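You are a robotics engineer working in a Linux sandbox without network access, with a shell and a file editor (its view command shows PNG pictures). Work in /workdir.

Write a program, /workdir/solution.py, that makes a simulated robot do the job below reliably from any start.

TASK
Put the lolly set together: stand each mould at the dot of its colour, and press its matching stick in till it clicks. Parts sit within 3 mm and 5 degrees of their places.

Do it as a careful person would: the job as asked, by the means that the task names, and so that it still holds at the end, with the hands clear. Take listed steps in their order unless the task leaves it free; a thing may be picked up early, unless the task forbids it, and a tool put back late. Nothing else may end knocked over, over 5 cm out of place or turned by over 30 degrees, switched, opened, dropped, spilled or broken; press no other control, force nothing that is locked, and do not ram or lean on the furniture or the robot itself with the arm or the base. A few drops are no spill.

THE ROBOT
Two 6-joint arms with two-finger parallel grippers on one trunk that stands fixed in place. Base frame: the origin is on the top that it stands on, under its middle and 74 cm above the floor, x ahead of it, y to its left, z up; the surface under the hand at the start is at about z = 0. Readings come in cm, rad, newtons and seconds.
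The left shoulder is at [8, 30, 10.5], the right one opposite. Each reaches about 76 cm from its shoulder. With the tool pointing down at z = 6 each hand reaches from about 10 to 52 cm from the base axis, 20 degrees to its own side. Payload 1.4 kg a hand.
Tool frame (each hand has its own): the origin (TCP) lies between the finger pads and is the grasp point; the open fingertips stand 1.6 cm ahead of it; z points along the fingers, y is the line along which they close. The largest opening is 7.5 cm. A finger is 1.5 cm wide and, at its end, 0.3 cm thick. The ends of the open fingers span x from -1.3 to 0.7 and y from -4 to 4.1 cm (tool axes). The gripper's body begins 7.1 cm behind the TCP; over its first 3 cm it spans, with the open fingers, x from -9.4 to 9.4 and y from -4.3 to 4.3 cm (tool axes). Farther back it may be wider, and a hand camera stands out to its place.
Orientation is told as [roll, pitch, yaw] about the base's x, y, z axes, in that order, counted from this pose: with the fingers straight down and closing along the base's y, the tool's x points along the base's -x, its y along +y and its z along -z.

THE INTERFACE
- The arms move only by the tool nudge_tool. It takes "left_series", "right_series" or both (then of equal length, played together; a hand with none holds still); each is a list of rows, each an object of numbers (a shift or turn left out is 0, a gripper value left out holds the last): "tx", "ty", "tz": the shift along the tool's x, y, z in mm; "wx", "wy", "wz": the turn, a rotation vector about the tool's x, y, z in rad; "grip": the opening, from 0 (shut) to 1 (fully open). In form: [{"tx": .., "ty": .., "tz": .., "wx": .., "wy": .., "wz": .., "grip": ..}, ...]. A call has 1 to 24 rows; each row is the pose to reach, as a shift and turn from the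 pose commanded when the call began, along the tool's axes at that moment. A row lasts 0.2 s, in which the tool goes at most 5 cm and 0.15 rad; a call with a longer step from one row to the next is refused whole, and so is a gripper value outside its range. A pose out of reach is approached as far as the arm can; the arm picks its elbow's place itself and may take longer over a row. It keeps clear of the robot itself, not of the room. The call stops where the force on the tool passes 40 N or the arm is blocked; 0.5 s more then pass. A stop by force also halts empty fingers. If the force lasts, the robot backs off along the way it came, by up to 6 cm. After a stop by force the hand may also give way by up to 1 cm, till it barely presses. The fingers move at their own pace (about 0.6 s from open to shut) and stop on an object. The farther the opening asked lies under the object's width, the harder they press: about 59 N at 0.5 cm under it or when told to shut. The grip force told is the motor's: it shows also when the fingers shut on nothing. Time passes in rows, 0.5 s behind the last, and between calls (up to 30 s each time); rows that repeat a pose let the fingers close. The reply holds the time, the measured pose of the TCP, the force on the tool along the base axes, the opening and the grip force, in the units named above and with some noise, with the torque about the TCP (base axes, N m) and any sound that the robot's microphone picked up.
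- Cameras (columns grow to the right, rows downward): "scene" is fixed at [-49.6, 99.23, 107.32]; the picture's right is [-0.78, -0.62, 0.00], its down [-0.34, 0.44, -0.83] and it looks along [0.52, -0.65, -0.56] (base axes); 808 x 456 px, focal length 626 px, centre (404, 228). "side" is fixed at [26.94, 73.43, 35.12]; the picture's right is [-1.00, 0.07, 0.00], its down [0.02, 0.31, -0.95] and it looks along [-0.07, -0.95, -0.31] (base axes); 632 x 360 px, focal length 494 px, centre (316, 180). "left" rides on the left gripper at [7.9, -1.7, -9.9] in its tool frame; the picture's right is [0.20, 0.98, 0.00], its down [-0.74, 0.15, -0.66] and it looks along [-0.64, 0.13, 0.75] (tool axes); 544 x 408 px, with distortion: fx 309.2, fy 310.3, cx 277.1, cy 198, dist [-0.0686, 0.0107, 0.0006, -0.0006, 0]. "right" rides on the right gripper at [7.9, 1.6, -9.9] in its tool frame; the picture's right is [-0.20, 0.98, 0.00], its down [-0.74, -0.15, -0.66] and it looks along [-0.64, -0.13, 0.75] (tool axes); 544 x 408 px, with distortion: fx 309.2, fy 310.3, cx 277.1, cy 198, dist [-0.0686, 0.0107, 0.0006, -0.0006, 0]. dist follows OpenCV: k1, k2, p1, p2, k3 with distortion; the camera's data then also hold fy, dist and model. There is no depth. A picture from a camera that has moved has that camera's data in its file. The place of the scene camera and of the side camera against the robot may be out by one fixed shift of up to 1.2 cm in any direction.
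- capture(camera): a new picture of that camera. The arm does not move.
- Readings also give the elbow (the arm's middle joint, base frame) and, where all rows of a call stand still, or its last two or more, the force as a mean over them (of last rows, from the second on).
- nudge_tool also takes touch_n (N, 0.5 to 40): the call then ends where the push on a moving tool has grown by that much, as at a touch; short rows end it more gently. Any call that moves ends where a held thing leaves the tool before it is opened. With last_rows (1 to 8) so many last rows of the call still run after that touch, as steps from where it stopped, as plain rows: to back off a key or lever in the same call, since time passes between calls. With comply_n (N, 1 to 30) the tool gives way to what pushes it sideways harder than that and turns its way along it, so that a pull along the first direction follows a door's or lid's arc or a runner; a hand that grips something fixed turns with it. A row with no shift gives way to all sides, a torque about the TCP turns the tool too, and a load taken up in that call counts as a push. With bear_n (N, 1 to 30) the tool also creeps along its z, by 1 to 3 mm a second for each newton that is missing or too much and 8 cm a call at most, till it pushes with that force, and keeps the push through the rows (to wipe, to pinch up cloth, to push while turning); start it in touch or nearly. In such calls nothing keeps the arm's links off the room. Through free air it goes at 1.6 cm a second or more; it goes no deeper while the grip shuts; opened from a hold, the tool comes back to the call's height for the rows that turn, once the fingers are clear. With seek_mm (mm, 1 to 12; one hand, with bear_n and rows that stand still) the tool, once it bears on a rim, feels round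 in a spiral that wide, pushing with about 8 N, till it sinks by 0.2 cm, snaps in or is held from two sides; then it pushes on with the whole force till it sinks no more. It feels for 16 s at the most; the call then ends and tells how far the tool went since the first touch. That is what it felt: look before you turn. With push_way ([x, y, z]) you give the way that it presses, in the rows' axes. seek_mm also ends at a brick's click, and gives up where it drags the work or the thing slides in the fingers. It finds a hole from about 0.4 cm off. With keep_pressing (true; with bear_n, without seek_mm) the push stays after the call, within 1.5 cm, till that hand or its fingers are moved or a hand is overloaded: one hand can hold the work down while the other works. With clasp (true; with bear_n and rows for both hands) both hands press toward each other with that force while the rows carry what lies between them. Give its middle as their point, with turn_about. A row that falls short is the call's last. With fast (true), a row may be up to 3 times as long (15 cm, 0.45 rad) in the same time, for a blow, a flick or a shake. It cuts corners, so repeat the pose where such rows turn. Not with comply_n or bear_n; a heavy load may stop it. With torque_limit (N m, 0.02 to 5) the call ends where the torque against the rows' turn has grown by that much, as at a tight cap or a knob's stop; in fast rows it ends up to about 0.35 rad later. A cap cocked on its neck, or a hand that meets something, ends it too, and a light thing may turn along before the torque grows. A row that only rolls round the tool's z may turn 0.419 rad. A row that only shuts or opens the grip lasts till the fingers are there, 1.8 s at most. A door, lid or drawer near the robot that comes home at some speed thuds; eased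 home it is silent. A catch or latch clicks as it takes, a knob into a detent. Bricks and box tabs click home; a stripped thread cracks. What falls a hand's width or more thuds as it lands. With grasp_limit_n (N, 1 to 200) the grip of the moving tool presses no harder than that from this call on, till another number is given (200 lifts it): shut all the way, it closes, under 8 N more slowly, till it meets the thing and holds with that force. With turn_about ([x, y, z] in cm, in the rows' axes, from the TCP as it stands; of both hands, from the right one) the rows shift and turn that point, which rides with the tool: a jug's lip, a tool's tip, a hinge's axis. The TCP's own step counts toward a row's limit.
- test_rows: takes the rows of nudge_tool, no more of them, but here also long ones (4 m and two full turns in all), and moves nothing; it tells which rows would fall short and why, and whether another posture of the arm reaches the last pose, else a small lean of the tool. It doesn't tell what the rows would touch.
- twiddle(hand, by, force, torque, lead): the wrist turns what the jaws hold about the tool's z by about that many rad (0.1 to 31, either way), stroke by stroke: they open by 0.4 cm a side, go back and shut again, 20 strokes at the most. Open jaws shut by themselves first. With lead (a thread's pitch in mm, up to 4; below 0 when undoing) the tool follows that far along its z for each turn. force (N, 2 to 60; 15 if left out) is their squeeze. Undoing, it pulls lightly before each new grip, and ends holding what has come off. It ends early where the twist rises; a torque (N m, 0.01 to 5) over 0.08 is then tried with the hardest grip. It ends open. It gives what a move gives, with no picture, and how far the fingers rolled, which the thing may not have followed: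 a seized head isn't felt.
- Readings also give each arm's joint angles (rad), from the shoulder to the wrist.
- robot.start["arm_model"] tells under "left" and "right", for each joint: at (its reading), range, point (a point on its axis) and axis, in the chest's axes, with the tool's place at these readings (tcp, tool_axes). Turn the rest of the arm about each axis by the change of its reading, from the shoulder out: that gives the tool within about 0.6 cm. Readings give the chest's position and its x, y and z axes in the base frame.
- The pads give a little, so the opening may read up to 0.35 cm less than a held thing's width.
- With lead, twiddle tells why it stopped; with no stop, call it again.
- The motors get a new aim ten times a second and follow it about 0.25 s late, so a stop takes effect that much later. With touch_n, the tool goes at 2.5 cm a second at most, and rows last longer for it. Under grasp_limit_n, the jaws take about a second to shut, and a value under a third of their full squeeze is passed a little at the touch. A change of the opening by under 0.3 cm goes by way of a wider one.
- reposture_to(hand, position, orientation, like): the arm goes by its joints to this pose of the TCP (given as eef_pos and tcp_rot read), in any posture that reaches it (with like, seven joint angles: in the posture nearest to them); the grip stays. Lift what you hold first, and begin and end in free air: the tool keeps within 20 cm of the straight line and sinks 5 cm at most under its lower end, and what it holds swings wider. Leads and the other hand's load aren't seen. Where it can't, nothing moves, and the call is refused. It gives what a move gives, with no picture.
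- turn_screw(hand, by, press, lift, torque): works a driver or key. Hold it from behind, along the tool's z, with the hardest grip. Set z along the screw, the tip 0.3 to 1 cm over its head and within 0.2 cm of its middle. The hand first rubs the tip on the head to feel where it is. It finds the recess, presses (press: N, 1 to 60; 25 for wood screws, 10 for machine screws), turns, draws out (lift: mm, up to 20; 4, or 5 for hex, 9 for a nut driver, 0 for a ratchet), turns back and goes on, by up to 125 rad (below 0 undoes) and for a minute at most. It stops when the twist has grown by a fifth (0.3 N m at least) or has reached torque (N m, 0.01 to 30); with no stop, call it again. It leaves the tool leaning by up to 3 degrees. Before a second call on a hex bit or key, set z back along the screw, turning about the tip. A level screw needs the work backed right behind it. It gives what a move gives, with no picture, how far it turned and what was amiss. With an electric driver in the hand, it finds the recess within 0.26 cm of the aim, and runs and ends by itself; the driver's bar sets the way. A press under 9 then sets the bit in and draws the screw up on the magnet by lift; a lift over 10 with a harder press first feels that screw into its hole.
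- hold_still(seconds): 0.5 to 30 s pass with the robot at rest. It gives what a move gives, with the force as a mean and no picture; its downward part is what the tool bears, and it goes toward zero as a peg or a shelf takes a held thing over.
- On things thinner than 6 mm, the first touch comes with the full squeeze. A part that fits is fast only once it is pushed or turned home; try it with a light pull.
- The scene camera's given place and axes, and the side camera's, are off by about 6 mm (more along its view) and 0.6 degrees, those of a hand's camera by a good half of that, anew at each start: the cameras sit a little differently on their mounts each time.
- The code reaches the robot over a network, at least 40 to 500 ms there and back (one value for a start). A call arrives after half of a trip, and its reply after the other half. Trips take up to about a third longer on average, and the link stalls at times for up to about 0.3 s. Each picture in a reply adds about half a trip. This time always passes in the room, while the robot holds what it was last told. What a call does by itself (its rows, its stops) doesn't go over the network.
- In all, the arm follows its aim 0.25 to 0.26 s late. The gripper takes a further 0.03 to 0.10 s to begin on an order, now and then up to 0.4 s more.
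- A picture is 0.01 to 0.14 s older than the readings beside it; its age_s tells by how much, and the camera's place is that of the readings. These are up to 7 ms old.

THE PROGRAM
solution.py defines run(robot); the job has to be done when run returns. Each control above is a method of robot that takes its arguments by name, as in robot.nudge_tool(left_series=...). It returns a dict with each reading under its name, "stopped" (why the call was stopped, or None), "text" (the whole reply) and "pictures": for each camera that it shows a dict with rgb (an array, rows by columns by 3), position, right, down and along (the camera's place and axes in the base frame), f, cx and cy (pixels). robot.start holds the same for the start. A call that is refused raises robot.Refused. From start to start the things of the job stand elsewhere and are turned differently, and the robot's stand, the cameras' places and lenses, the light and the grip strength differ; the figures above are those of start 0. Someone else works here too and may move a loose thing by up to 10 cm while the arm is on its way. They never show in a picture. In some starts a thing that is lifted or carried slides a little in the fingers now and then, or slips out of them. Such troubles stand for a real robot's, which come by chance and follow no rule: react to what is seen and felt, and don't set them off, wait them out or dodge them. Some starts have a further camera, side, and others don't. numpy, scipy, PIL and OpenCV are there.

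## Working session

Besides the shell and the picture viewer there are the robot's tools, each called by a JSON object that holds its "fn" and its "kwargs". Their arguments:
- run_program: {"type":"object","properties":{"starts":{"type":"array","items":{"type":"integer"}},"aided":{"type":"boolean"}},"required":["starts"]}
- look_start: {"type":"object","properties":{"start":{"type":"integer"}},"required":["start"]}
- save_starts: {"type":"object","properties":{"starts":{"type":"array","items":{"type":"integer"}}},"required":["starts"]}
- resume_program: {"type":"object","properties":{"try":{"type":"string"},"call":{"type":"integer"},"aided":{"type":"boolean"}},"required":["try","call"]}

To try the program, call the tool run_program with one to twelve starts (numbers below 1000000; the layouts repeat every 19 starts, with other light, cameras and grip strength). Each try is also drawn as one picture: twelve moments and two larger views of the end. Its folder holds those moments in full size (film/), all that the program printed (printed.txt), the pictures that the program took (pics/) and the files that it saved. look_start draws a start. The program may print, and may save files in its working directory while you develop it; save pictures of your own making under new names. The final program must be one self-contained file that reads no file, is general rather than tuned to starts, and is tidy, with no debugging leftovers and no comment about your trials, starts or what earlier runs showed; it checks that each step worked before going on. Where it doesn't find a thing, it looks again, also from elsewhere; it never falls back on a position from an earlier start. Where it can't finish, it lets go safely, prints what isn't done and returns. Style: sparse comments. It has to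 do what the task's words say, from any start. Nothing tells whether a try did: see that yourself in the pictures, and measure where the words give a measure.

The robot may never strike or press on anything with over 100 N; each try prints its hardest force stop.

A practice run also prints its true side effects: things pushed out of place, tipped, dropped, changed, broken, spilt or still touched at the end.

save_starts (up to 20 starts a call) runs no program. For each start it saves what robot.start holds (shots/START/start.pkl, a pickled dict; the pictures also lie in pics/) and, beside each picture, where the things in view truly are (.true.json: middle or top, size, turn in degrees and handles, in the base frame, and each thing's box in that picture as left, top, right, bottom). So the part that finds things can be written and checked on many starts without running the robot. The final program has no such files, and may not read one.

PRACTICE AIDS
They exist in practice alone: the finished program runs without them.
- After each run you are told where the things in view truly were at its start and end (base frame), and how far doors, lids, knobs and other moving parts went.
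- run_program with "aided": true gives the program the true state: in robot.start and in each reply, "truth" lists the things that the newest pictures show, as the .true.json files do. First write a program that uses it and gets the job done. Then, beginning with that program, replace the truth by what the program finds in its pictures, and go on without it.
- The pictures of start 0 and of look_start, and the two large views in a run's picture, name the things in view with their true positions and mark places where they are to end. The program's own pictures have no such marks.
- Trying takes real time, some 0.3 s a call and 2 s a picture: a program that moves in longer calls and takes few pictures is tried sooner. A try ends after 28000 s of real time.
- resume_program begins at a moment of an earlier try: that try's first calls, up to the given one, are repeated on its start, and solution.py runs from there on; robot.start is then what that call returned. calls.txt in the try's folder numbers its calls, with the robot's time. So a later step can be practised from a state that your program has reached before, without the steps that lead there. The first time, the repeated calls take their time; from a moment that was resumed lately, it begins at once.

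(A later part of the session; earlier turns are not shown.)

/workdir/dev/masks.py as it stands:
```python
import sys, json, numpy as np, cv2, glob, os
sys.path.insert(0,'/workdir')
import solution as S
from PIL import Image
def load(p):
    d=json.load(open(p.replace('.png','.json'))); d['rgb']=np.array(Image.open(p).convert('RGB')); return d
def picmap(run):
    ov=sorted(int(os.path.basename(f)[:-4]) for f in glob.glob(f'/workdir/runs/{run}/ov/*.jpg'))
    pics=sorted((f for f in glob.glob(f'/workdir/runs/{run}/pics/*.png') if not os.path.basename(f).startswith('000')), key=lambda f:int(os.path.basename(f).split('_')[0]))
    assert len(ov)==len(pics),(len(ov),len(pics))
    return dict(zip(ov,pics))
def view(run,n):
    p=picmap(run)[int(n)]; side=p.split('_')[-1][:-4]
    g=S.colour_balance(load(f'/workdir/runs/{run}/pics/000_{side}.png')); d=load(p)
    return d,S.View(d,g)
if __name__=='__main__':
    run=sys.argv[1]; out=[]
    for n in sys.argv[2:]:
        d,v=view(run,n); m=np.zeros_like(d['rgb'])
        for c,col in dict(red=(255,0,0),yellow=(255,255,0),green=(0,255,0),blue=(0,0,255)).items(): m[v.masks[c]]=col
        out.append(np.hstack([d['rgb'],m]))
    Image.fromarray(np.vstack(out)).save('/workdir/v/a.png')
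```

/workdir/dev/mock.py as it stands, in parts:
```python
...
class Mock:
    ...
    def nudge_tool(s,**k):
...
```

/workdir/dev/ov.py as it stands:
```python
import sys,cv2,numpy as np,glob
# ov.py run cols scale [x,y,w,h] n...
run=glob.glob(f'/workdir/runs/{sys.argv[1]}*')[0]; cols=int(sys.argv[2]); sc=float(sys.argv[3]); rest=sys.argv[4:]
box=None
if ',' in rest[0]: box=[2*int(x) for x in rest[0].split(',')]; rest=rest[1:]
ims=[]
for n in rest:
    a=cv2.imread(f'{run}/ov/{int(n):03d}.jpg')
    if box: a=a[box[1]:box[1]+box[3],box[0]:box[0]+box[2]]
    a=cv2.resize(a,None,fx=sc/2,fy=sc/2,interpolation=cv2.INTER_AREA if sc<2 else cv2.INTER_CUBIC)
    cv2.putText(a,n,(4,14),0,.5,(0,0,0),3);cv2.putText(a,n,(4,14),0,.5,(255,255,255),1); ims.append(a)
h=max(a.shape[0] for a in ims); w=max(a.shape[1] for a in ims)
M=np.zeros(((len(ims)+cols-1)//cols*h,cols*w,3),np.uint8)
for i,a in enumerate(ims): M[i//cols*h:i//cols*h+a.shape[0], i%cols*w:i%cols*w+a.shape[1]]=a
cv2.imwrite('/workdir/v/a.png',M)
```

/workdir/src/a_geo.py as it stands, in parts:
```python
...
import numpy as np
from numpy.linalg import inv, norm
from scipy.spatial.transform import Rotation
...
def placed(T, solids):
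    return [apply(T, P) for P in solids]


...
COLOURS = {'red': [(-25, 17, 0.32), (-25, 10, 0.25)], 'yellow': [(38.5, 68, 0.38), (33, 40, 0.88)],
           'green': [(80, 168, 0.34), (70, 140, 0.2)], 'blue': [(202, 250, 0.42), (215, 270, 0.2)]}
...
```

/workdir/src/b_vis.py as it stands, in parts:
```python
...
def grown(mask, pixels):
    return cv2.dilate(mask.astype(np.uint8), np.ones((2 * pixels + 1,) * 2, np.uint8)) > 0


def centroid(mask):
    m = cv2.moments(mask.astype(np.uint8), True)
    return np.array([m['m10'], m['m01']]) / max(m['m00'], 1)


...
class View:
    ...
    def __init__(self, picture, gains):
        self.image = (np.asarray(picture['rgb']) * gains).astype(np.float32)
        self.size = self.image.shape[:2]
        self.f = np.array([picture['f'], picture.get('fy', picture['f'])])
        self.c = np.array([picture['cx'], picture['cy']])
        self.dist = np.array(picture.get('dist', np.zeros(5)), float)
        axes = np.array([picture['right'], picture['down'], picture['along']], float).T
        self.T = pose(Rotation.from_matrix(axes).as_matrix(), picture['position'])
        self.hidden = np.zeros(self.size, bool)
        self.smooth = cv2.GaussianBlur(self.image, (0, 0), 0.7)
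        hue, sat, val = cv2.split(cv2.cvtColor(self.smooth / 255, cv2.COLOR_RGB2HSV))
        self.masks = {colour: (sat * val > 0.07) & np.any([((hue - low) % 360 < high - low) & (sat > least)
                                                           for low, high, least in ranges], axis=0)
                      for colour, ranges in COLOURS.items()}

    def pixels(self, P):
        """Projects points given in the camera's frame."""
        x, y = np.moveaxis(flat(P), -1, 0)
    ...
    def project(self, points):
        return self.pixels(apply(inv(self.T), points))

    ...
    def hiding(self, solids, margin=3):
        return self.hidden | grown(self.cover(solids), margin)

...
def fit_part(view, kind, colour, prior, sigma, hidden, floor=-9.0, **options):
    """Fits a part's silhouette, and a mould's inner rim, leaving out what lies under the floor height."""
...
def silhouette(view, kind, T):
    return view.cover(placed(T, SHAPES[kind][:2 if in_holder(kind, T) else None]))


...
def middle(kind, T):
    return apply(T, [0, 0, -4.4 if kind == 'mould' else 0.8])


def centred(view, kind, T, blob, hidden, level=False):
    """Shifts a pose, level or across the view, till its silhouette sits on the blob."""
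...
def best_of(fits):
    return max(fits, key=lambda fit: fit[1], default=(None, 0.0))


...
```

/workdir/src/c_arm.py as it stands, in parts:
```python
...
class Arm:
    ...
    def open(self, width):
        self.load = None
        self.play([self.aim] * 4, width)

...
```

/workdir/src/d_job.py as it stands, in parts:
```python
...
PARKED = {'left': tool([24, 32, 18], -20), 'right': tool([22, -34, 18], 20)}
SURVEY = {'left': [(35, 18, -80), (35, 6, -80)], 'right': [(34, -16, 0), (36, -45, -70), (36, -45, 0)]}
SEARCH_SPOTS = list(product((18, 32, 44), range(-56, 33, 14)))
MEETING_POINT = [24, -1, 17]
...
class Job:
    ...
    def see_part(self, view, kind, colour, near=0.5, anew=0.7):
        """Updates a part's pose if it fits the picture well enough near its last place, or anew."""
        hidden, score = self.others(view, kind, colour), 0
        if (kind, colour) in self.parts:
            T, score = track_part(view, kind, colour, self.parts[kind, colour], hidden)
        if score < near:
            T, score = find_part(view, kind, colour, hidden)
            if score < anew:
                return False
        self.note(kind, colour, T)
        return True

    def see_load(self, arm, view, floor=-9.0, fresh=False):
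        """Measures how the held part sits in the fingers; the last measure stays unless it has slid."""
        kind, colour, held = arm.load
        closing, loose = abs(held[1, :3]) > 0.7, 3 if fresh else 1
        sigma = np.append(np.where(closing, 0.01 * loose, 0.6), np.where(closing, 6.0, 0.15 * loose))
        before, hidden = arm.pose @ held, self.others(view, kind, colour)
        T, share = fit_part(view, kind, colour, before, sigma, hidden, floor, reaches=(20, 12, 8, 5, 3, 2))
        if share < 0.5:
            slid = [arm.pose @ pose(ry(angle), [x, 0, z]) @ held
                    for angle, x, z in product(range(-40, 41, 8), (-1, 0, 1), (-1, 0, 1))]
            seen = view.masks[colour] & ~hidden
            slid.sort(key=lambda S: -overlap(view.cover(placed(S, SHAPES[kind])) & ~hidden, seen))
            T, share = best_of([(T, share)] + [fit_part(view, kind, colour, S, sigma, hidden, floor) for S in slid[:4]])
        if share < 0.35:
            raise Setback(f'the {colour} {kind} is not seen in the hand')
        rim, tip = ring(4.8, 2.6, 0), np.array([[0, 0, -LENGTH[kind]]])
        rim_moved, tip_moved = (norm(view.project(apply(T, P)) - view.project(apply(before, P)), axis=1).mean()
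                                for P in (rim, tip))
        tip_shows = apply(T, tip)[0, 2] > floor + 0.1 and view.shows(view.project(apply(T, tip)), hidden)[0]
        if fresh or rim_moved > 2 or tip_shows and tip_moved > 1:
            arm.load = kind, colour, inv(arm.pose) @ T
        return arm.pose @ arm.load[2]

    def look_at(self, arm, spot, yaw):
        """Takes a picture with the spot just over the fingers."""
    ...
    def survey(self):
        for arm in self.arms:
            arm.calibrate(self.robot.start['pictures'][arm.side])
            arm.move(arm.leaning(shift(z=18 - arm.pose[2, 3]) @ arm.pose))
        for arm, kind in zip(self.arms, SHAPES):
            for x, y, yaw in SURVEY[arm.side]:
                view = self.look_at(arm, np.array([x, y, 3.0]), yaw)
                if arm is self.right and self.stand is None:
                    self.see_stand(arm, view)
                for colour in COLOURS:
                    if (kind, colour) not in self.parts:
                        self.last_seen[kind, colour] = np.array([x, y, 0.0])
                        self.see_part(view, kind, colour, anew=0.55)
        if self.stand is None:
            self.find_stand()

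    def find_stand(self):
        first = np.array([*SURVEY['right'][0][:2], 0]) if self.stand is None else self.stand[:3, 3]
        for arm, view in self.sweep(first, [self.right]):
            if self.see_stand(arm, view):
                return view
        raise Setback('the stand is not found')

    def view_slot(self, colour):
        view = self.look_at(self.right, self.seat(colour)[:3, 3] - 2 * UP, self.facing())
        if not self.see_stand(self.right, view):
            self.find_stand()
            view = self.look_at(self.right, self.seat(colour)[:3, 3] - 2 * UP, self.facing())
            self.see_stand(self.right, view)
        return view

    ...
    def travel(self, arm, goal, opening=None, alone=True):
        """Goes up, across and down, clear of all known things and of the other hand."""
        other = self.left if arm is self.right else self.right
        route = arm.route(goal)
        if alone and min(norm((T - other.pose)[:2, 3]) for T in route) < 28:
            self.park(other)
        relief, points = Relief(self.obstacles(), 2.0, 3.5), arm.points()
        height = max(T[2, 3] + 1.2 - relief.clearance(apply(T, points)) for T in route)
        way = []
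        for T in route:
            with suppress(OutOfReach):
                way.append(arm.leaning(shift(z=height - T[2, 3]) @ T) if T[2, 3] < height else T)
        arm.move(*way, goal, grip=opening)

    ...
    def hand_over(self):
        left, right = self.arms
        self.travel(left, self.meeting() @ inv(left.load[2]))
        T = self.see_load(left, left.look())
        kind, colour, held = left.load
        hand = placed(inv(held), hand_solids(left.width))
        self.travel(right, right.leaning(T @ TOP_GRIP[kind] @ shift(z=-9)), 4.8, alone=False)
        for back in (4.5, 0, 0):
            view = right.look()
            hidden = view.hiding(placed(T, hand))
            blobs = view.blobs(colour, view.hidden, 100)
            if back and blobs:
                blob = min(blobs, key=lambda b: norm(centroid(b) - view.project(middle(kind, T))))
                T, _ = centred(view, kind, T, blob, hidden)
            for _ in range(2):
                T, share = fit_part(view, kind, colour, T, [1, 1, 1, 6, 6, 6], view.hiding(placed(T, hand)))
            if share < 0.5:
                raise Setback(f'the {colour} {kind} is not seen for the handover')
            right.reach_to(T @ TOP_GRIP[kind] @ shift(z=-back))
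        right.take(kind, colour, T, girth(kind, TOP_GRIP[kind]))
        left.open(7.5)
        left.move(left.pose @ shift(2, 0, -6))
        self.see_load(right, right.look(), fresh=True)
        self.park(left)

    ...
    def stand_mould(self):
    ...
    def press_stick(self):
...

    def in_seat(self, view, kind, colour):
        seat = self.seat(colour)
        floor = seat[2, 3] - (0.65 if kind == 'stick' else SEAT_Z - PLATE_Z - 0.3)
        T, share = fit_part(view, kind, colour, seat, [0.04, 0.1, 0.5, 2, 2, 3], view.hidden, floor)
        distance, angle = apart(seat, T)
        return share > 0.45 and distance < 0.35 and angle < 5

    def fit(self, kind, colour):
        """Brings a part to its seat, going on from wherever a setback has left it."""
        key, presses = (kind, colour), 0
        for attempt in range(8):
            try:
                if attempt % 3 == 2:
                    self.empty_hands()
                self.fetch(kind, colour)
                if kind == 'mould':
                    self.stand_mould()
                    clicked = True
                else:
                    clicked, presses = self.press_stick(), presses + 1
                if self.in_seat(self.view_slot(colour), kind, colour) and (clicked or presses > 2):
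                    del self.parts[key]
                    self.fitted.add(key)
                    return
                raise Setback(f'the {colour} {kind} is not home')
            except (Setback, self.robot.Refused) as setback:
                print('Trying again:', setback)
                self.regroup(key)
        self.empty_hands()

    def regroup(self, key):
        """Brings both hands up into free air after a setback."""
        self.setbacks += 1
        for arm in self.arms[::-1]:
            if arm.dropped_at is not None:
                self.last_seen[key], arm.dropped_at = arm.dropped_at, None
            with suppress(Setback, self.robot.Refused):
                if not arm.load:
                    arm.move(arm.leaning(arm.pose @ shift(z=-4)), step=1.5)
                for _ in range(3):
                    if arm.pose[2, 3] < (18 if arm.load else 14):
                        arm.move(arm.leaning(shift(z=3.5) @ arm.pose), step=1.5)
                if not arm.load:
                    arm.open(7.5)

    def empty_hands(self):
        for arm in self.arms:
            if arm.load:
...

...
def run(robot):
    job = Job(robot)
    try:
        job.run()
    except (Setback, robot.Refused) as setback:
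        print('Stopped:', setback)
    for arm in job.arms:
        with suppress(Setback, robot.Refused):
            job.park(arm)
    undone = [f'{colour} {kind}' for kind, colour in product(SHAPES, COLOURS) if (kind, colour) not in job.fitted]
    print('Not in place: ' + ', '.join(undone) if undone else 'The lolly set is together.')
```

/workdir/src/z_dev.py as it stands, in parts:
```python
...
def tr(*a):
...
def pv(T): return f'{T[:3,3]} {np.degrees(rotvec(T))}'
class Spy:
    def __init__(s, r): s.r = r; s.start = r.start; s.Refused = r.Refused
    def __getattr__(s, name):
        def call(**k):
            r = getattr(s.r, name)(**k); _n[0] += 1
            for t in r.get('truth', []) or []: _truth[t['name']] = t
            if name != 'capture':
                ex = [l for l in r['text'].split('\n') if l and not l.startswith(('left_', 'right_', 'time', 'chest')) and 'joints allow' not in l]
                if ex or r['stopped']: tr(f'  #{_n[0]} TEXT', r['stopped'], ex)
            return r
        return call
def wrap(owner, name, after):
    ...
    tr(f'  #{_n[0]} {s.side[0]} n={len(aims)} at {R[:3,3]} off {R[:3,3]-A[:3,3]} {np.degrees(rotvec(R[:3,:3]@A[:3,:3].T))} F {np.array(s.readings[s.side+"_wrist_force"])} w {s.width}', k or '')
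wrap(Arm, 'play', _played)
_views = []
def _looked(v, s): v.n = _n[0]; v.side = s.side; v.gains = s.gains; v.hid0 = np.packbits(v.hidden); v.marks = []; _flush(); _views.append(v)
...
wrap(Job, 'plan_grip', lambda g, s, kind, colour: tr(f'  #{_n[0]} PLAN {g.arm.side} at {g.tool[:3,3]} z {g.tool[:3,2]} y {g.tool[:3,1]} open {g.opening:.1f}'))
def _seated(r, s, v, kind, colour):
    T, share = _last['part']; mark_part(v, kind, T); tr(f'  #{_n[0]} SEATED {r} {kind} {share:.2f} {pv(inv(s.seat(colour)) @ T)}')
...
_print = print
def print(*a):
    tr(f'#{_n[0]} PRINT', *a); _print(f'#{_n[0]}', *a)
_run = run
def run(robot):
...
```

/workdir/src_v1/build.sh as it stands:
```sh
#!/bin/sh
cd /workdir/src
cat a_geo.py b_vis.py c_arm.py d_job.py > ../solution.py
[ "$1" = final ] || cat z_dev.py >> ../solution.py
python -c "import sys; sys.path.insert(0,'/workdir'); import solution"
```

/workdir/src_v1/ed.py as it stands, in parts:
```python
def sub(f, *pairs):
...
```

View /workdir/v/a.png

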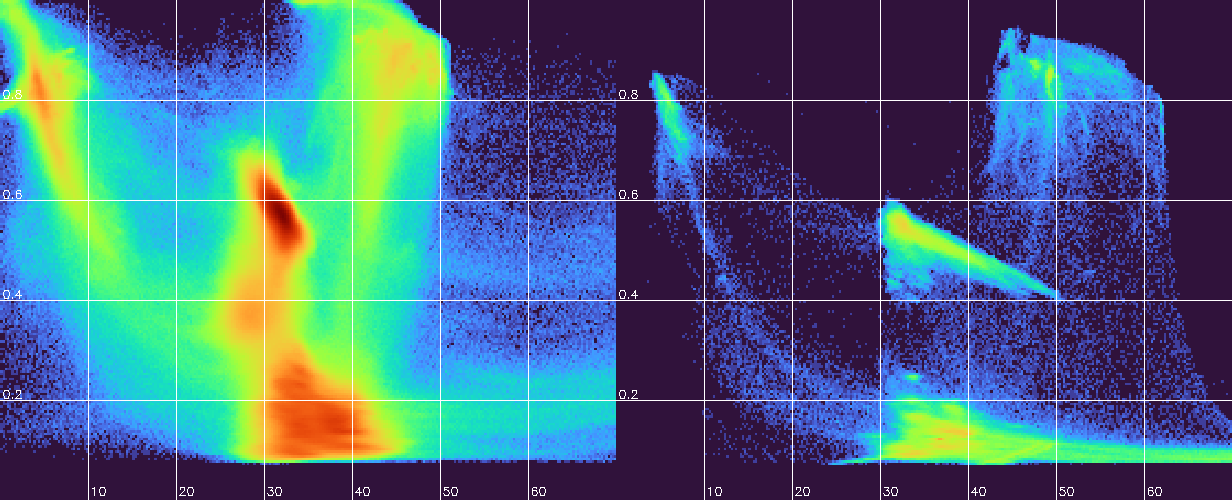

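```bash
cd /workdir; sed -n 540,645p runs/013_start14/trace.txt | grep -v " load \| stand \[" | cut -c1-200
```

```text
  #353 r n=3 at [ 47.79 -47.41  12.84] off [-0.19 -0.12 -0.15] [-0.41  0.21 -0.31] F [ 2.2 -0.9  0.2] w 1.1 
  #354 r n=3 at [ 47.9  -47.42  14.84] off [-0.14 -0.17  0.27] [-0.42 -0.65 -0.21] F [-3.6  1.8 -2.1] w 1.1 
  #355 r n=4 at [ 47.49 -47.19  16.66] off [-0.07 -0.18  0.03] [ 0.02  0.03 -0.1 ] F [-3.   1.3 -2.7] w 1.1 
#356 t=575.4 == press_stick []
  #357 r n=21 at [ 28.98 -19.49  22.84] off [-0.09 -0.27 -0.16] [-0.29  0.45  0.23] F [1.  0.1 1.6] w 1.1 
  #359 r n=7 at [ 37.25 -17.47  19.96] off [-0.32 -0.28 -0.05] [-0.01  0.33  0.04] F [-2.3 -0.8 -1. ] w 1.1 
  #360 MEASURE [-1.   -0.6   7.49] [-0.27 -1.37  0.19] tip [-0.86 -0.63  1.74]
  #361 r n=3 at [ 38.37 -16.69  19.4 ] off [-0.18 -0.22 -0.02] [-0.21 -0.15 -0.12] F [-1.9 -1.9 -1.9] w 1.1 
  #362 MEASURE [ 0.27 -0.06  6.96] [-0.25 -0.33 -0.19] tip [ 0.3  -0.08  1.21]
  #363 r n=4 at [ 38.38 -16.53  16.48] off [ 0.08 -0.07 -0.49] [-0.53  0.45 -0.18] F [2.6 1.5 1.6] w 1.1 
  #364 MEASURE [0.28 0.09 3.98] [-0.17  0.57  0.11] tip [ 0.22  0.07 -1.77]
  #365 r n=2 at [ 38.12 -16.63  15.96] off [ 0.12 -0.04 -0.23] [-0.51  0.68 -0.13] F [ 2.5 -0.5  1.2] w 1.1 
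  #366 MEASURE [-0.    0.03  3.47] [0.11 0.03 0.35] tip [-0.01  0.04 -2.28]
  #367 r n=3 at [ 38.07 -16.67  15.1 ] off [ 0.06 -0.05  0.38] [-0.11 -0.4   0.33] F [2.6 0.4 4.9] w 1.1 
  #368 MEASURE [-0.02  0.    2.66] [ 0.18 -1.22 -0.07] tip [ 0.1   0.02 -3.08]
  #369 r n=3 at [ 38.14 -16.69  14.65] off [ 0.05 -0.09  1.19] [ 0.23 -1.65  0.02] F [-1.  -0.2  5.7] w 1.1 
  #370 MEASURE [0.06 0.   2.22] [ 0.24 -1.32  0.18] tip [ 0.19  0.03 -3.53]
  #371 r n=3 at [ 38.3  -16.63  12.9 ] off [ 0.21 -0.04  1.36] [ 0.37 -2.1   0.04] F [0.9 0.4 7.8] w 1.1 
  #372 MEASURE [0.66 0.03 0.53] [ 0.08  5.87 -0.03] tip [ 0.07  0.04 -5.19]
  #373 TEXT None ['heard: snap']
  #373 r n=3 at [ 37.57 -16.7   12.59] off [0.42 0.03 1.95] [ 1.08 -2.45  0.13] F [ 1.1 -0.3 10.2] w 1.1 
  #374 MEASURE [-0.2   0.03  0.26] [ 0.36 -6.47 -0.5 ] tip [ 0.45  0.06 -5.46]
  #375 r n=2 at [ 37.58 -16.74  12.71] off [ 0.01 -0.04  0.12] [ 0.01 -0.06 -0.11] F [-0.8  0.2  1. ] w 1.1 
#375 t=601.5 == let_go ['right']
  #376 r n=4 at [ 37.63 -16.75  12.7 ] off [ 0.06 -0.05  0.11] [ 0.13 -0.16 -0.02] F [1.6 1.2 1. ] w 3.0 
  #377 r n=5 at [ 37.51 -16.78  17.11] off [-0.12 -0.03 -0.09] [ 0.03 -0.23 -0.  ] F [-2.9 -0.7 -1.8] w 3.0 
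  #378 r n=7 at [ 35.68 -17.27  17.93] off [-0.12 -0.03 -0.07] [-0.02 -0.51 -0.28] F [-2.4  0.5 -2. ] w 3.0 
  #379 SEATED False stick 0.74 [0.02 0.02 0.38] [ 0.51 -2.44 -0.52]
#379 PRINT Trying again: the yellow stick is not home
#379 t=607.5 == regroup []
  #380 r n=4 at [ 35.29 -17.5   21.39] off [-0.04 -0.02 -0.52] [-0.64  1.14 -0.15] F [-0.4 -0.2 -2.2] w 3.0 
  #381 r n=4 at [ 35.34 -17.49  21.44] off [ 0.01 -0.01 -0.47] [-0.5   0.92 -0.24] F [-0.2 -0.4 -0.8] w 7.51 
  #382 l n=4 at [23.82 32.01 21.82] off [ 0.1   0.04 -0.21] [-0.22  0.74 -0.07] F [-0.3  1.  -1.6] w 7.48 
  #383 l n=4 at [23.83 32.01 21.82] off [ 0.11  0.04 -0.21] [-0.22  0.74 -0.07] F [ 0.   1.5 -0.8] w 7.48 
#383 t=615.0 == grasp ['stick', 'yellow']
  #383 PLAN right at [0.  0.  2.9] z [ 0.26  0.   -0.97] y [0. 1. 0.] open 3.8
  #384 r n=5 at [ 37.68 -16.76  19.54] off [ 0.18  0.04 -0.2 ] [0.02 0.54 0.26] F [2.  0.1 1.5] w 3.81 
  #385 find yellow stick 0.88 mid [ 38.07 -16.57  10.51] zaxis [-0.06 -0.03  1.  ] xhead 6.9 ([38.1, -16.8, 9.3], -80.0)
  #385 PLAN right at [0.  0.  2.9] z [ 0.26  0.   -0.97] y [0. 1. 0.] open 3.8
  #386 r n=4 at [ 37.78 -16.71  16.41] off [-0.17 -0.01  0.31] [-0.01 -0.61  0.1 ] F [0.2 0.4 1.8] w 3.81 
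  #387 r n=2 at [ 37.9  -16.7   15.79] off [-0.22 -0.01 -0.  ] [-0.41 -0.21  0.12] F [-1.3 -0.6  0.1] w 3.81 
  #388 r n=2 at [ 37.92 -16.69  15.89] off [-0.25 -0.   -0.21] [-0.33  0.34  0.02] F [-0.3  0.7 -0.5] w 3.81 
  #389 r n=2 at [ 37.93 -16.7   15.91] off [-0.27 -0.   -0.4 ] [-0.45  0.76 -0.05] F [-1.4 -0.3 -1.8] w 3.81 
  #390 find yellow stick 0.86 mid [ 38.04 -16.67  10.57] zaxis [-0.04 -0.02  1.  ] xhead 7.1 ([38.1, -16.8, 9.3], -80.0)
  #391 r n=4 at [ 37.96 -16.64  12.86] off [0.   0.07 0.19] [ 0.03 -0.46  0.06] F [0.3 0.6 0.7] w 3.81 
  #392 r n=2 at [ 37.95 -16.69  12.81] off [-0.    0.1   0.33] [ 0.2  -0.72 -0.06] F [ 0.  -0.4  0.7] w 3.81 
  #393 find yellow stick 0.80 mid [ 38.17 -16.72  10.48] zaxis [-0.05 -0.02  1.  ] xhead 6.9 ([38.1, -16.8, 9.3], -80.0)
  #394 r n=5 at [ 37.96 -16.74  12.79] off [0.01 0.05 0.31] [ 0.25 -0.72 -0.15] F [ 0.1 -0.7 -0.3] w 1.09 
#394 t=628.9 == press_stick []
  #395 r n=2 at [ 38.04 -16.7   12.83] off [0.37 0.27 0.16] [ 0.63 -1.58 -0.31] F [-1.6 -0.8 -1.3] w 1.09 
  #396 MEASURE [0.22 0.02 0.15] [-0.35 -2.18 -0.21] tip [ 0.44 -0.01 -5.59]
  #397 r n=2 at [ 38.18 -16.77  12.81] off [0.6  0.26 0.59] [ 0.67 -3.08 -0.35] F [-3.3 -0.3 -0.2] w 1.09 
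  #398 MEASURE [ 0.31 -0.02  0.15] [-0.15 -1.44  0.1 ] tip [ 0.46 -0.03 -5.6 ]
  #399 r n=2 at [ 38.2  -16.83  12.78] off [0.86 0.22 1.51] [ 1.13 -4.3  -0.31] F [-0.8 -0.2  5.8] w 1.09 
  #400 MEASURE [ 0.32 -0.08  0.14] [ 0.22 -1.32 -0.03] tip [ 0.45 -0.05 -5.61]
  #401 r n=3 at [ 38.04 -16.76  12.53] off [0.95 0.23 2.69] [ 1.43 -5.19 -0.19] F [-0.4 -0.6 12.1] w 1.09 
  #402 MEASURE [ 0.17 -0.08 -0.04] [ 0.32 -0.97 -0.01] tip [ 0.27 -0.05 -5.79]
  #403 r n=3 at [ 37.91 -16.72  12.42] off [0.96 0.19 3.9 ] [ 2.23 -6.21 -0.14] F [-0.2 -0.1 19.1] w 1.09 
  #404 MEASURE [ 0.12 -0.07 -0.05] [ 0.5  -1.69 -0.24] tip [ 0.29 -0.02 -5.79]
  #405 r n=2 at [ 37.91 -16.68  12.41] off [0.99 0.14 4.49] [ 2.55 -6.53 -0.08] F [-0.3 -1.  22.3] w 1.09 
  #406 MEASURE [ 0.13 -0.01 -0.05] [ 0.08 -2.27 -0.  ] tip [ 0.36 -0.   -5.8 ]
  #407 r n=3 at [ 37.89 -16.68  12.69] off [-0.02  0.    0.28] [ 0.16 -0.38  0.03] F [-0.9 -1.8  1.5] w 1.09 
#407 t=642.6 == let_go ['right']
  #408 r n=4 at [ 37.89 -16.68  12.7 ] off [-0.02  0.    0.29] [ 0.16 -0.38  0.03] F [-0.3 -0.8 -0.1] w 3.01 
  #409 r n=5 at [ 37.81 -16.71  17.19] off [-0.08 -0.03 -0.01] [0.11 0.01 0.03] F [-0.9 -0.9 -0.7] w 3.01 
  #410 r n=5 at [ 35.51 -17.24  18.2 ] off [-0.19  0.01  0.2 ] [-0.21 -0.4   0.  ] F [-2.5 -0.6 -1.1] w 3.01 
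  #411 SEATED True stick 0.81 [ 0.02 -0.06  0.33] [ 0.34 -0.37  0.1 ]
#411 PRINT Trying again: the yellow stick is not home
#411 t=648.2 == regroup []
  #412 r n=4 at [ 35.07 -17.48  21.97] off [-0.05 -0.03 -0.21] [-0.28  0.38 -0.13] F [0.8 0.6 0.4] w 3.01 
  #413 r n=4 at [ 35.07 -17.49  21.98] off [-0.05 -0.04 -0.2 ] [-0.17  0.39 -0.16] F [-0.8  0.9 -0.9] w 7.49 
  #414 l n=4 at [22.68 31.87 25.55] off [-0.05  0.03 -0.24] [ 0.11  0.89 -0.09] F [ 0.5  2.1 -1.1] w 7.48 
  #415 l n=4 at [22.68 31.87 25.56] off [-0.05  0.03 -0.23] [ 0.11  0.89 -0.09] F [ 0.5  1.2 -1.2] w 7.48 
```

```bash
cd /workdir; sed -n 560,590p runs/013_start14/trace.txt | grep " load \| stand \[" | cut -c1-200; python dev/ov.py 013_start14 3 1.6 150,60,260,230 368 370 372 374 379 411
```

```text
  #366 stand [0.76, 0.73] [ 38.43 -19.22  -0.05] 7.1 bend [ 2.28 -1.4  -0.55] ([38.5, -19.4, 3.2], 11.0)
  #366 load 1.00 tool in part [ 0.02 -0.01  2.9 ] lean 16.1
  #368 stand [0.88, 0.87] [ 38.48 -19.22  -0.11] 7.7 bend [ 2.35 -1.49 -0.57] ([38.5, -19.4, 3.2], 11.0)
  #368 load 1.00 tool in part [ 0.02 -0.01  2.9 ] lean 16.1
  #370 stand [0.76, 0.77] [ 38.45 -19.25  -0.12] 7.2 bend [ 2.29 -1.54 -0.55] ([38.5, -19.4, 3.2], 11.0)
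  #370 load 1.00 tool in part [ 0.02 -0.01  2.9 ] lean 16.1
  #372 stand [0.71, 0.72] [ 38.39 -19.26  -0.13] 7.2 bend [ 2.3  -1.53 -0.56] ([38.5, -19.4, 3.2], 11.0)
  #372 load 0.83 tool in part [-0.71 -0.01  2.79] lean 22.4
  #374 stand [0.75, 0.76] [ 38.36 -19.22  -0.17] 7.8 bend [ 2.55 -0.93 -0.64] ([38.5, -19.4, 3.2], 11.0)
  #374 load 1.00 tool in part [ 0.08 -0.    2.87] lean 15.8
  #379 stand [0.74, 0.74] [ 38.11 -19.49  -0.1 ] 7.6 bend [ 1.7  -0.06 -0.51] ([38.5, -19.4, 3.2], 11.0)
```

View /workdir/v/a.png

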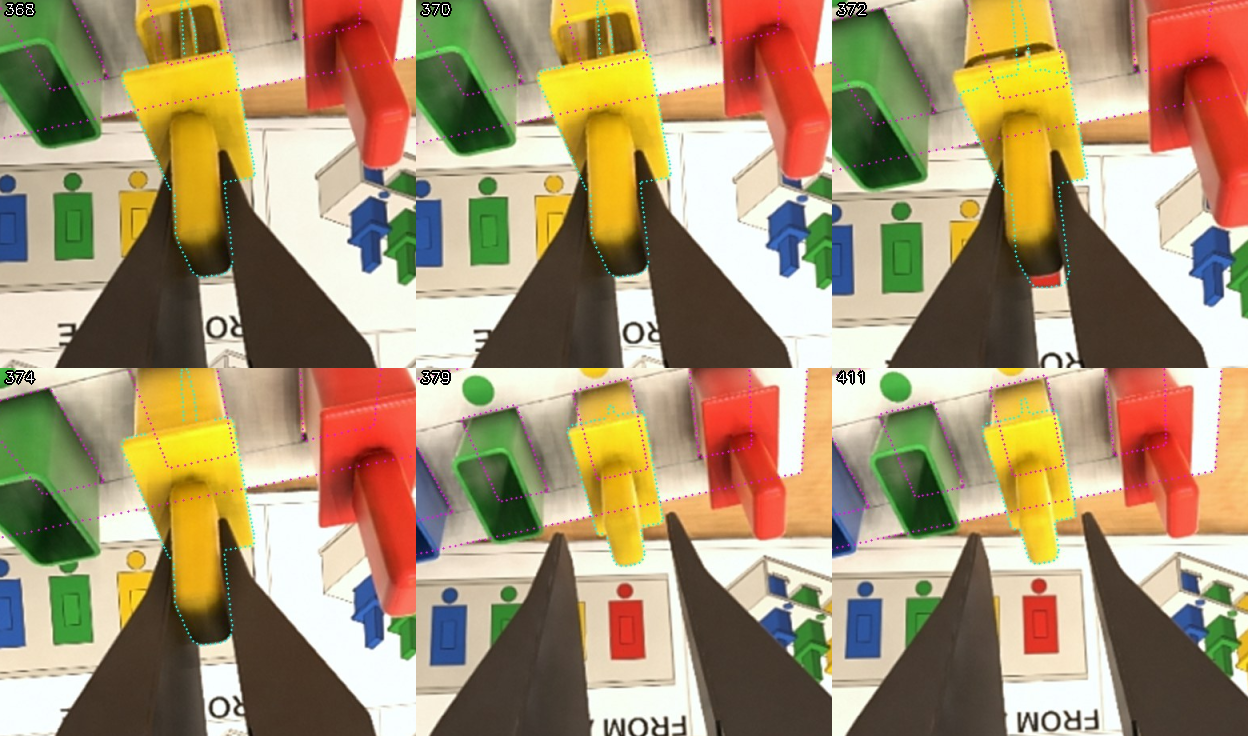

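```bash
cd /workdir/src; python - <<'E'
from ed import *
sub('b_vis.py',
"""                      for colour, ranges in COLOURS.items()}
""",
"""                      for colour, ranges in COLOURS.items()}
        glare = grown(np.asarray(picture['rgb'])[..., 0] > 245, 1)  # overexposed wood looks pale yellow
        self.masks['yellow'] &= ~glare | (sat > 0.58)
""")
sub('d_job.py',
"""        T, share = fit_part(view, kind, colour, before, sigma, hidden, floor, reaches=(20, 12, 8, 5, 3, 2))
        if share < 0.5:
""",
"""        T, share = best_of(fit_part(view, kind, colour, before, sigma, hidden, floor, reaches=reaches)
                           for reaches in ((4, 3, 2), (20, 12, 8, 5, 3, 2)))
        if share < 0.5:
""",
"""            hidden = view.hiding(placed(T, hand))
            blobs = view.blobs(colour, view.hidden, 100)
            if back and blobs:
                blob = min(blobs, key=lambda b: norm(centroid(b) - view.project(middle(kind, T))))
                T, _ = centred(view, kind, T, blob, hidden)
            for _ in range(2):
                T, share = fit_part(view, kind, colour, T, [1, 1, 1, 6, 6, 6], view.hiding(placed(T, hand)))
            if share < 0.5:
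""",
"""            hidden, near = view.hiding(placed(T, hand)), grown(silhouette(view, kind, T), 30)
            blobs = [blob for blob in view.blobs(colour, view.hidden, 300) if (blob & near).any()]
            guesses = [T] + [centred(view, kind, T, blob, hidden)[0] for blob in blobs]
            for _ in range(2):
                fits = [fit_part(view, kind, colour, G, [1, 1, 1, 6, 6, 6], view.hiding(placed(G, hand)))
                        for G in guesses]
                guesses = [G for G, _ in fits]
            T, share = best_of(fits)
            if share < 0.5:
""")
E
./build.sh; cd ..; grep -n "find yellow stick" runs/013_start1[48]/trace.txt runs/012_start12/trace.txt | cut -c1-170 | head -40;  python dev/masks.py 013_start14 91 148 16 18
```

```text
runs/013_start14/trace.txt:15:  #10 find yellow stick 0.91 mid [ 46.1  -48.67   8.33] zaxis [-0.01  0.01  1.  ] xhead 2.6 ([47.9, -47.5, 7.0], -84.0)
runs/013_start14/trace.txt:451:  #304 find yellow stick 0.23 mid [ 45.99 -48.3    8.99] zaxis [-0.01  0.03  1.  ] xhead 1.8 ([47.9, -47.5, 7.0], -84.0)
runs/013_start14/trace.txt:452:  #304 find yellow stick 0.68 mid [ 48.67 -48.31   8.32] zaxis [-0.01  0.01  1.  ] xhead -177.3 ([47.9, -47.5, 7.0], -84.0)
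runs/013_start14/trace.txt:458:  #307 find yellow stick 0.48 mid [ 47.64 -48.1    8.79] zaxis [-0.01  0.01  1.  ] xhead 2.5 ([47.9, -47.5, 7.0], -84.0)
runs/013_start14/trace.txt:459:  #307 find yellow stick 0.51 mid [ 48.81 -48.1    8.39] zaxis [ 0. -0.  1.] xhead -177.2 ([47.9, -47.5, 7.0], -84.0)
runs/013_start14/trace.txt:466:  #311 find yellow stick 0.29 mid [ 47.2  -48.32   9.85] zaxis [-0.04  0.02  1.  ] xhead -1.4 ([47.9, -47.5, 7.0], -84.0)
runs/013_start14/trace.txt:467:  #311 find yellow stick: none
runs/013_start14/trace.txt:524:  #341 find yellow stick 0.00 mid [ 47.52 -48.39   6.49] zaxis [-0.06 -0.02  1.  ] xhead 14.9 ([47.9, -47.5, 7.0], -84.0)
runs/013_start14/trace.txt:525:  #341 find yellow stick 0.88 mid [ 48.32 -47.8    8.26] zaxis [-0.03  0.02  1.  ] xhead 2.9 ([47.9, -47.5, 7.0], -84.0)
runs/013_start14/trace.txt:528:  #343 find yellow stick 0.96 mid [ 48.18 -47.51   8.29] zaxis [-0.04  0.02  1.  ] xhead 3.0 ([47.9, -47.5, 7.0], -84.0)
runs/013_start14/trace.txt:534:  #348 find yellow stick 0.96 mid [ 48.16 -47.45   8.34] zaxis [-0.05  0.02  1.  ] xhead 3.0 ([47.9, -47.5, 7.0], -84.0)
runs/013_start14/trace.txt:537:  #351 find yellow stick 0.67 mid [ 48.04 -47.49   8.29] zaxis [-0.04  0.01  1.  ] xhead 2.9 ([47.9, -47.5, 7.0], -84.0)
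runs/013_start14/trace.txt:597:  #385 find yellow stick 0.88 mid [ 38.07 -16.57  10.51] zaxis [-0.06 -0.03  1.  ] xhead 6.9 ([38.1, -16.8, 9.3], -80.0)
runs/013_start14/trace.txt:603:  #390 find yellow stick 0.86 mid [ 38.04 -16.67  10.57] zaxis [-0.04 -0.02  1.  ] xhead 7.1 ([38.1, -16.8, 9.3], -80.0)
runs/013_start14/trace.txt:606:  #393 find yellow stick 0.80 mid [ 38.17 -16.72  10.48] zaxis [-0.05 -0.02  1.  ] xhead 6.9 ([38.1, -16.8, 9.3], -80.0)
runs/013_start14/trace.txt:649:  #417 find yellow stick 0.91 mid [ 38.01 -16.58  10.36] zaxis [-0.01 -0.02  1.  ] xhead 8.0 ([38.1, -16.9, 9.1], -79.0)
runs/013_start14/trace.txt:652:  #419 find yellow stick 0.80 mid [ 38.17 -16.75  10.34] zaxis [ 0.01 -0.02  1.  ] xhead 7.7 ([38.1, -16.9, 9.1], -79.0)
runs/013_start14/trace.txt:655:  #422 find yellow stick 0.75 mid [ 38.17 -16.8   10.37] zaxis [ 0.   -0.01  1.  ] xhead 7.8 ([38.1, -16.9, 9.1], -79.0)
runs/013_start18/trace.txt:15:  #10 find yellow stick 0.91 mid [ 43.75 -44.2    8.07] zaxis [-0.01 -0.    1.  ] xhead 20.3 ([45.5, -41.5, 7.0], -66.0)
runs/013_start18/trace.txt:405:  #268 find yellow stick 0.30 mid [ 44.42 -41.59   9.91] zaxis [-0.01 -0.01  1.  ] xhead 25.6 ([45.5, -41.5, 7.0], -66.0)
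runs/013_start18/trace.txt:406:  #268 find yellow stick 0.38 mid [ 46.66 -40.8    8.  ] zaxis [-0.01  0.01  1.  ] xhead 146.7 ([45.5, -41.5, 7.0], -66.0)
runs/013_start18/trace.txt:412:  #271 find yellow stick: none
runs/013_start18/trace.txt:413:  #271 find yellow stick: none
runs/013_start18/trace.txt:419:  #274 find yellow stick 0.28 mid [ 45.37 -41.73   9.78] zaxis [-0.01 -0.04  1.  ] xhead 18.8 ([45.5, -41.5, 7.0], -66.0)
runs/013_start18/trace.txt:420:  #274 find yellow stick: none
runs/013_start18/trace.txt:496:  #314 find yellow stick 0.02 mid [ 44.73 -43.77   8.07] zaxis [-0.04  0.07  1.  ] xhead 26.5 ([45.5, -41.5, 7.0], -66.0)
runs/013_start18/trace.txt:497:  #314 find yellow stick 0.83 mid [ 45.82 -40.89   8.14] zaxis [-0.01 -0.03  1.  ] xhead 20.0 ([45.5, -41.5, 7.0], -66.0)
runs/013_start18/trace.txt:500:  #316 find yellow stick 0.92 mid [ 45.59 -40.5    7.99] zaxis [-0.02 -0.05  1.  ] xhead 19.8 ([45.5, -41.5, 7.0], -66.0)
runs/013_start18/trace.txt:504:  #319 find yellow stick 0.87 mid [ 45.55 -40.73   7.93] zaxis [-0.02 -0.05  1.  ] xhead 19.8 ([45.5, -41.5, 7.0], -66.0)
runs/013_start18/trace.txt:507:  #322 find yellow stick 0.62 mid [ 45.53 -41.05   7.86] zaxis [-0.01 -0.06  1.  ] xhead 19.4 ([45.5, -41.5, 7.0], -66.0)
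runs/013_start18/trace.txt:512:  #326 find yellow stick 0.60 mid [ 45.61 -41.     7.89] zaxis [-0.02 -0.06  1.  ] xhead 19.2 ([45.5, -41.5, 7.0], -66.0)
runs/012_start12/trace.txt:15:  #10 find yellow stick 0.22 mid [ 50.4  -22.49   8.98] zaxis [0.01 0.04 1.  ] xhead 138.3 ([45.8, -48.9, 7.0], -97.0)
runs/012_start12/trace.txt:20:  #12 find yellow stick: none
runs/012_start12/trace.txt:24:  #14 find yellow stick 0.00 mid [ 48.88 -49.39   6.25] zaxis [ 0.03 -0.08  1.  ] xhead 152.8 ([45.8, -48.9, 7.0], -97.0)
runs/012_start12/trace.txt:492:  #313 find yellow stick 0.49 mid [ 36.29 -14.67  10.03] zaxis [0.82 0.31 0.49] xhead 136.3 ([45.8, -48.9, 7.0], -97.0)
runs/012_start12/trace.txt:498:  #317 find yellow stick 0.00 mid [ 36.29 -14.67  10.03] zaxis [0.82 0.31 0.49] xhead 136.3 ([45.8, -48.9, 7.0], -97.0)
runs/012_start12/trace.txt:499:  #317 find yellow stick 0.21 mid [ 50.5  -24.03   8.1 ] zaxis [ 0.05 -0.04  1.  ] xhead 34.9 ([45.8, -48.9, 7.0], -97.0)
runs/012_start12/trace.txt:527:  #340 find yellow stick 0.97 mid [ 46.   -48.57   8.08] zaxis [0.02 0.02 1.  ] xhead 171.0 ([45.8, -48.9, 7.0], -97.0)
runs/012_start12/trace.txt:531:  #342 find yellow stick 0.98 mid [ 45.96 -48.46   8.14] zaxis [-0.    0.01  1.  ] xhead 171.6 ([45.8, -48.9, 7.0], -97.0)
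runs/012_start12/trace.txt:535:  #345 find yellow stick 0.94 mid [ 45.89 -48.57   8.14] zaxis [-0.01  0.01  1.  ] xhead 171.4 ([45.8, -48.9, 7.0], -97.0)Traceback (most recent call last):
  File "/workdir/dev/masks.py", line 19, in <module>
    d,v=view(run,n); m=np.zeros_like(d['rgb'])
        ~~~~^^^^^^^
  File "/workdir/dev/masks.py", line 13, in view
    p=picmap(run)[int(n)]; side=p.split('_')[-1][:-4]
      ~~~~~~~~~~~^^^^^^^^
KeyError: 18
```

```bash
cd /workdir; python dev/masks.py 012_start12 12 14
```

```text
(no output)
```

View /workdir/v/a.png

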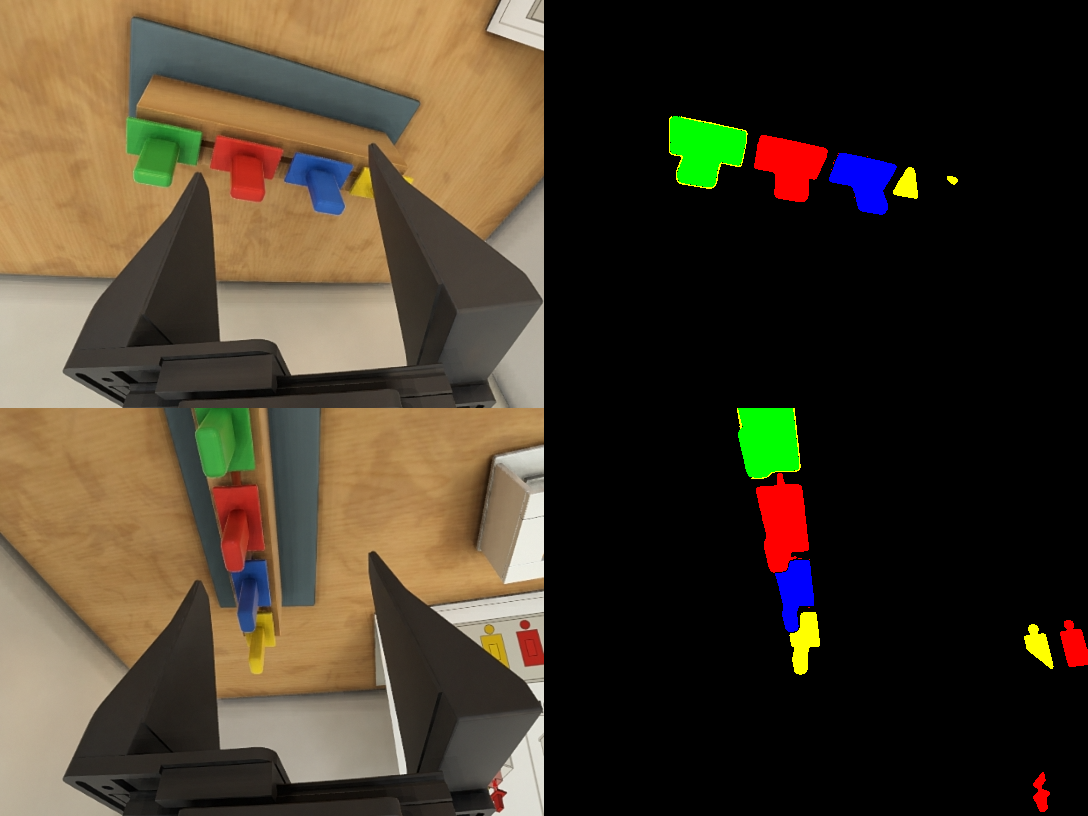

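```bash
cd /workdir/src; python - <<'E'
from ed import *
sub('d_job.py',
"""SURVEY = {'left': [(35, 18, -80), (35, 6, -80)], 'right': [(34, -16, 0), (36, -45, -70), (36, -45, 0)]}
""",
"""SURVEY = {'left': [((35, 18, 3), -80), ((35, 6, 3), -80)],
          'right': [((34, -16, 3), 0), ((35, -45, 8), -70), ((42, -45, 8), -55)]}
""",
"""            for x, y, yaw in SURVEY[arm.side]:
                view = self.look_at(arm, np.array([x, y, 3.0]), yaw)
""",
"""            for spot, yaw in SURVEY[arm.side]:
                view = self.look_at(arm, np.array(spot), yaw)
""",
"""                    if (kind, colour) not in self.parts:
                        self.last_seen[kind, colour] = np.array([x, y, 0.0])
                        self.see_part(view, kind, colour, anew=0.55)
""",
"""                    if (kind, colour) in self.parts:
                        self.see_part(view, kind, colour, 0.8, 0.8)
                    elif not self.see_part(view, kind, colour, anew=0.55):
                        self.last_seen[kind, colour] = np.array(spot)
""",
"np.array([*SURVEY['right'][0][:2], 0])", "np.array(SURVEY['right'][0][0])",
"""    def in_seat(self, view, kind, colour):
""", """    def in_seat(self, view, kind, colour, within):
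""",
"distance < 0.35 and angle < 5", "distance < within and angle < 5",
"""        key, presses = (kind, colour), 0
""", """        key, presses, clicked = (kind, colour), 0, False
""",
"""                    self.stand_mould()
                    clicked = True
                else:
                    clicked, presses = self.press_stick(), presses + 1
                if self.in_seat(self.view_slot(colour), kind, colour) and (clicked or presses > 2):
""",
"""                    self.stand_mould()
                else:
                    clicked, presses = self.press_stick() or clicked, presses + 1
                home = self.in_seat(self.view_slot(colour), kind, colour, 0.6 if clicked else 0.35)
                if home and (kind == 'mould' or clicked or presses > 2):
""",
"""            except (Setback, self.robot.Refused) as setback:
                print('Trying""", """            except (Setback, self.robot.Refused, LinAlgError) as setback:
                print('Trying""",
"""            if arm.dropped_at is not None:
                self.last_seen[key], arm.dropped_at = arm.dropped_at, None
            with suppress""", """            with suppress""",
"""                if not arm.load:
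                    arm.open(7.5)

""", """                if not arm.load:
                    arm.open(7.5)
            if arm.dropped_at is not None:
                self.last_seen[key], arm.dropped_at = arm.dropped_at, None

""",
"""    except (Setback, robot.Refused) as setback:
        print('Stopped:', setback)
""", """    except Exception as error:
        print('Stopped:', error)
        job.empty_hands()
""")
sub('a_geo.py', "import inv, norm", "import LinAlgError, inv, norm")
sub('z_dev.py',
"def _seated(r, s, v, kind, colour):", "def _seated(r, s, v, kind, colour, *a):",
"""            r = getattr(s.r, name)(**k); _n[0] += 1
""",
"""            r = _inject(s.r, name, k) or getattr(s.r, name)(**k); _n[0] += 1
""",
"class Spy:", """DROPS = dict(mould=1, stick=1); _job = []; _rng = []
def _inject(robot, name, k):
    if name != 'nudge_tool': return
    (key, rows), = k.items(); arm = getattr(_job[0], key.split('_')[0])
    if not arm.load or 'grip' in rows[0] or all(a.load for a in _job[0].arms): return
    kind = arm.load[0]
    if not DROPS.get(kind): return
    if not _rng: _rng.append(np.random.default_rng(int(abs(sum(robot.start['left_eef_pos']) * 1000 + robot.start['pictures']['left']['rgb'][::7, ::7].sum()))))
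    for i in range(len(rows)):
        if _rng[0].random() < (1 / 130 if kind == 'mould' else 1 / 90):
            DROPS[kind] -= 1
            rows = rows[:min(i + 1, 16)]; last = rows[-1]
            r = robot.nudge_tool(**{key: rows + [dict(last, grip=min(1, (arm.width + 1.2) / 7.5))] * 4})
            r = robot.nudge_tool(**{key: [dict(tx=0, grip=0)] * 4})
            _print(f'#{_n[0]} INJECT', arm.load[:2], arm.side, np.round(r[arm.side + '_eef_pos'])); tr(f'#{_n[0]} INJECT', arm.load[:2], arm.side, r[arm.side + '_eef_pos'])
            r['stopped'] = 'injected'; return r
wrap(Job, '__init__', lambda r, s, robot: _job.append(s)) if 0 else None
class Spy:""",
"wrap(Arm, 'play', _played)", "wrap(Arm, 'play', _played)\nwrap(Job, '__init__', lambda r, s, robot: _job.append(s))",
"wrap(Job, '__init__', lambda r, s, robot: _job.append(s)) if 0 else None\n", "",
"""def print(*a):
""", """def print(*a):
    if a[0] == 'Stopped:': tr(traceback.format_exc())
""")
E
./build.sh
```

```text
(no output)
```

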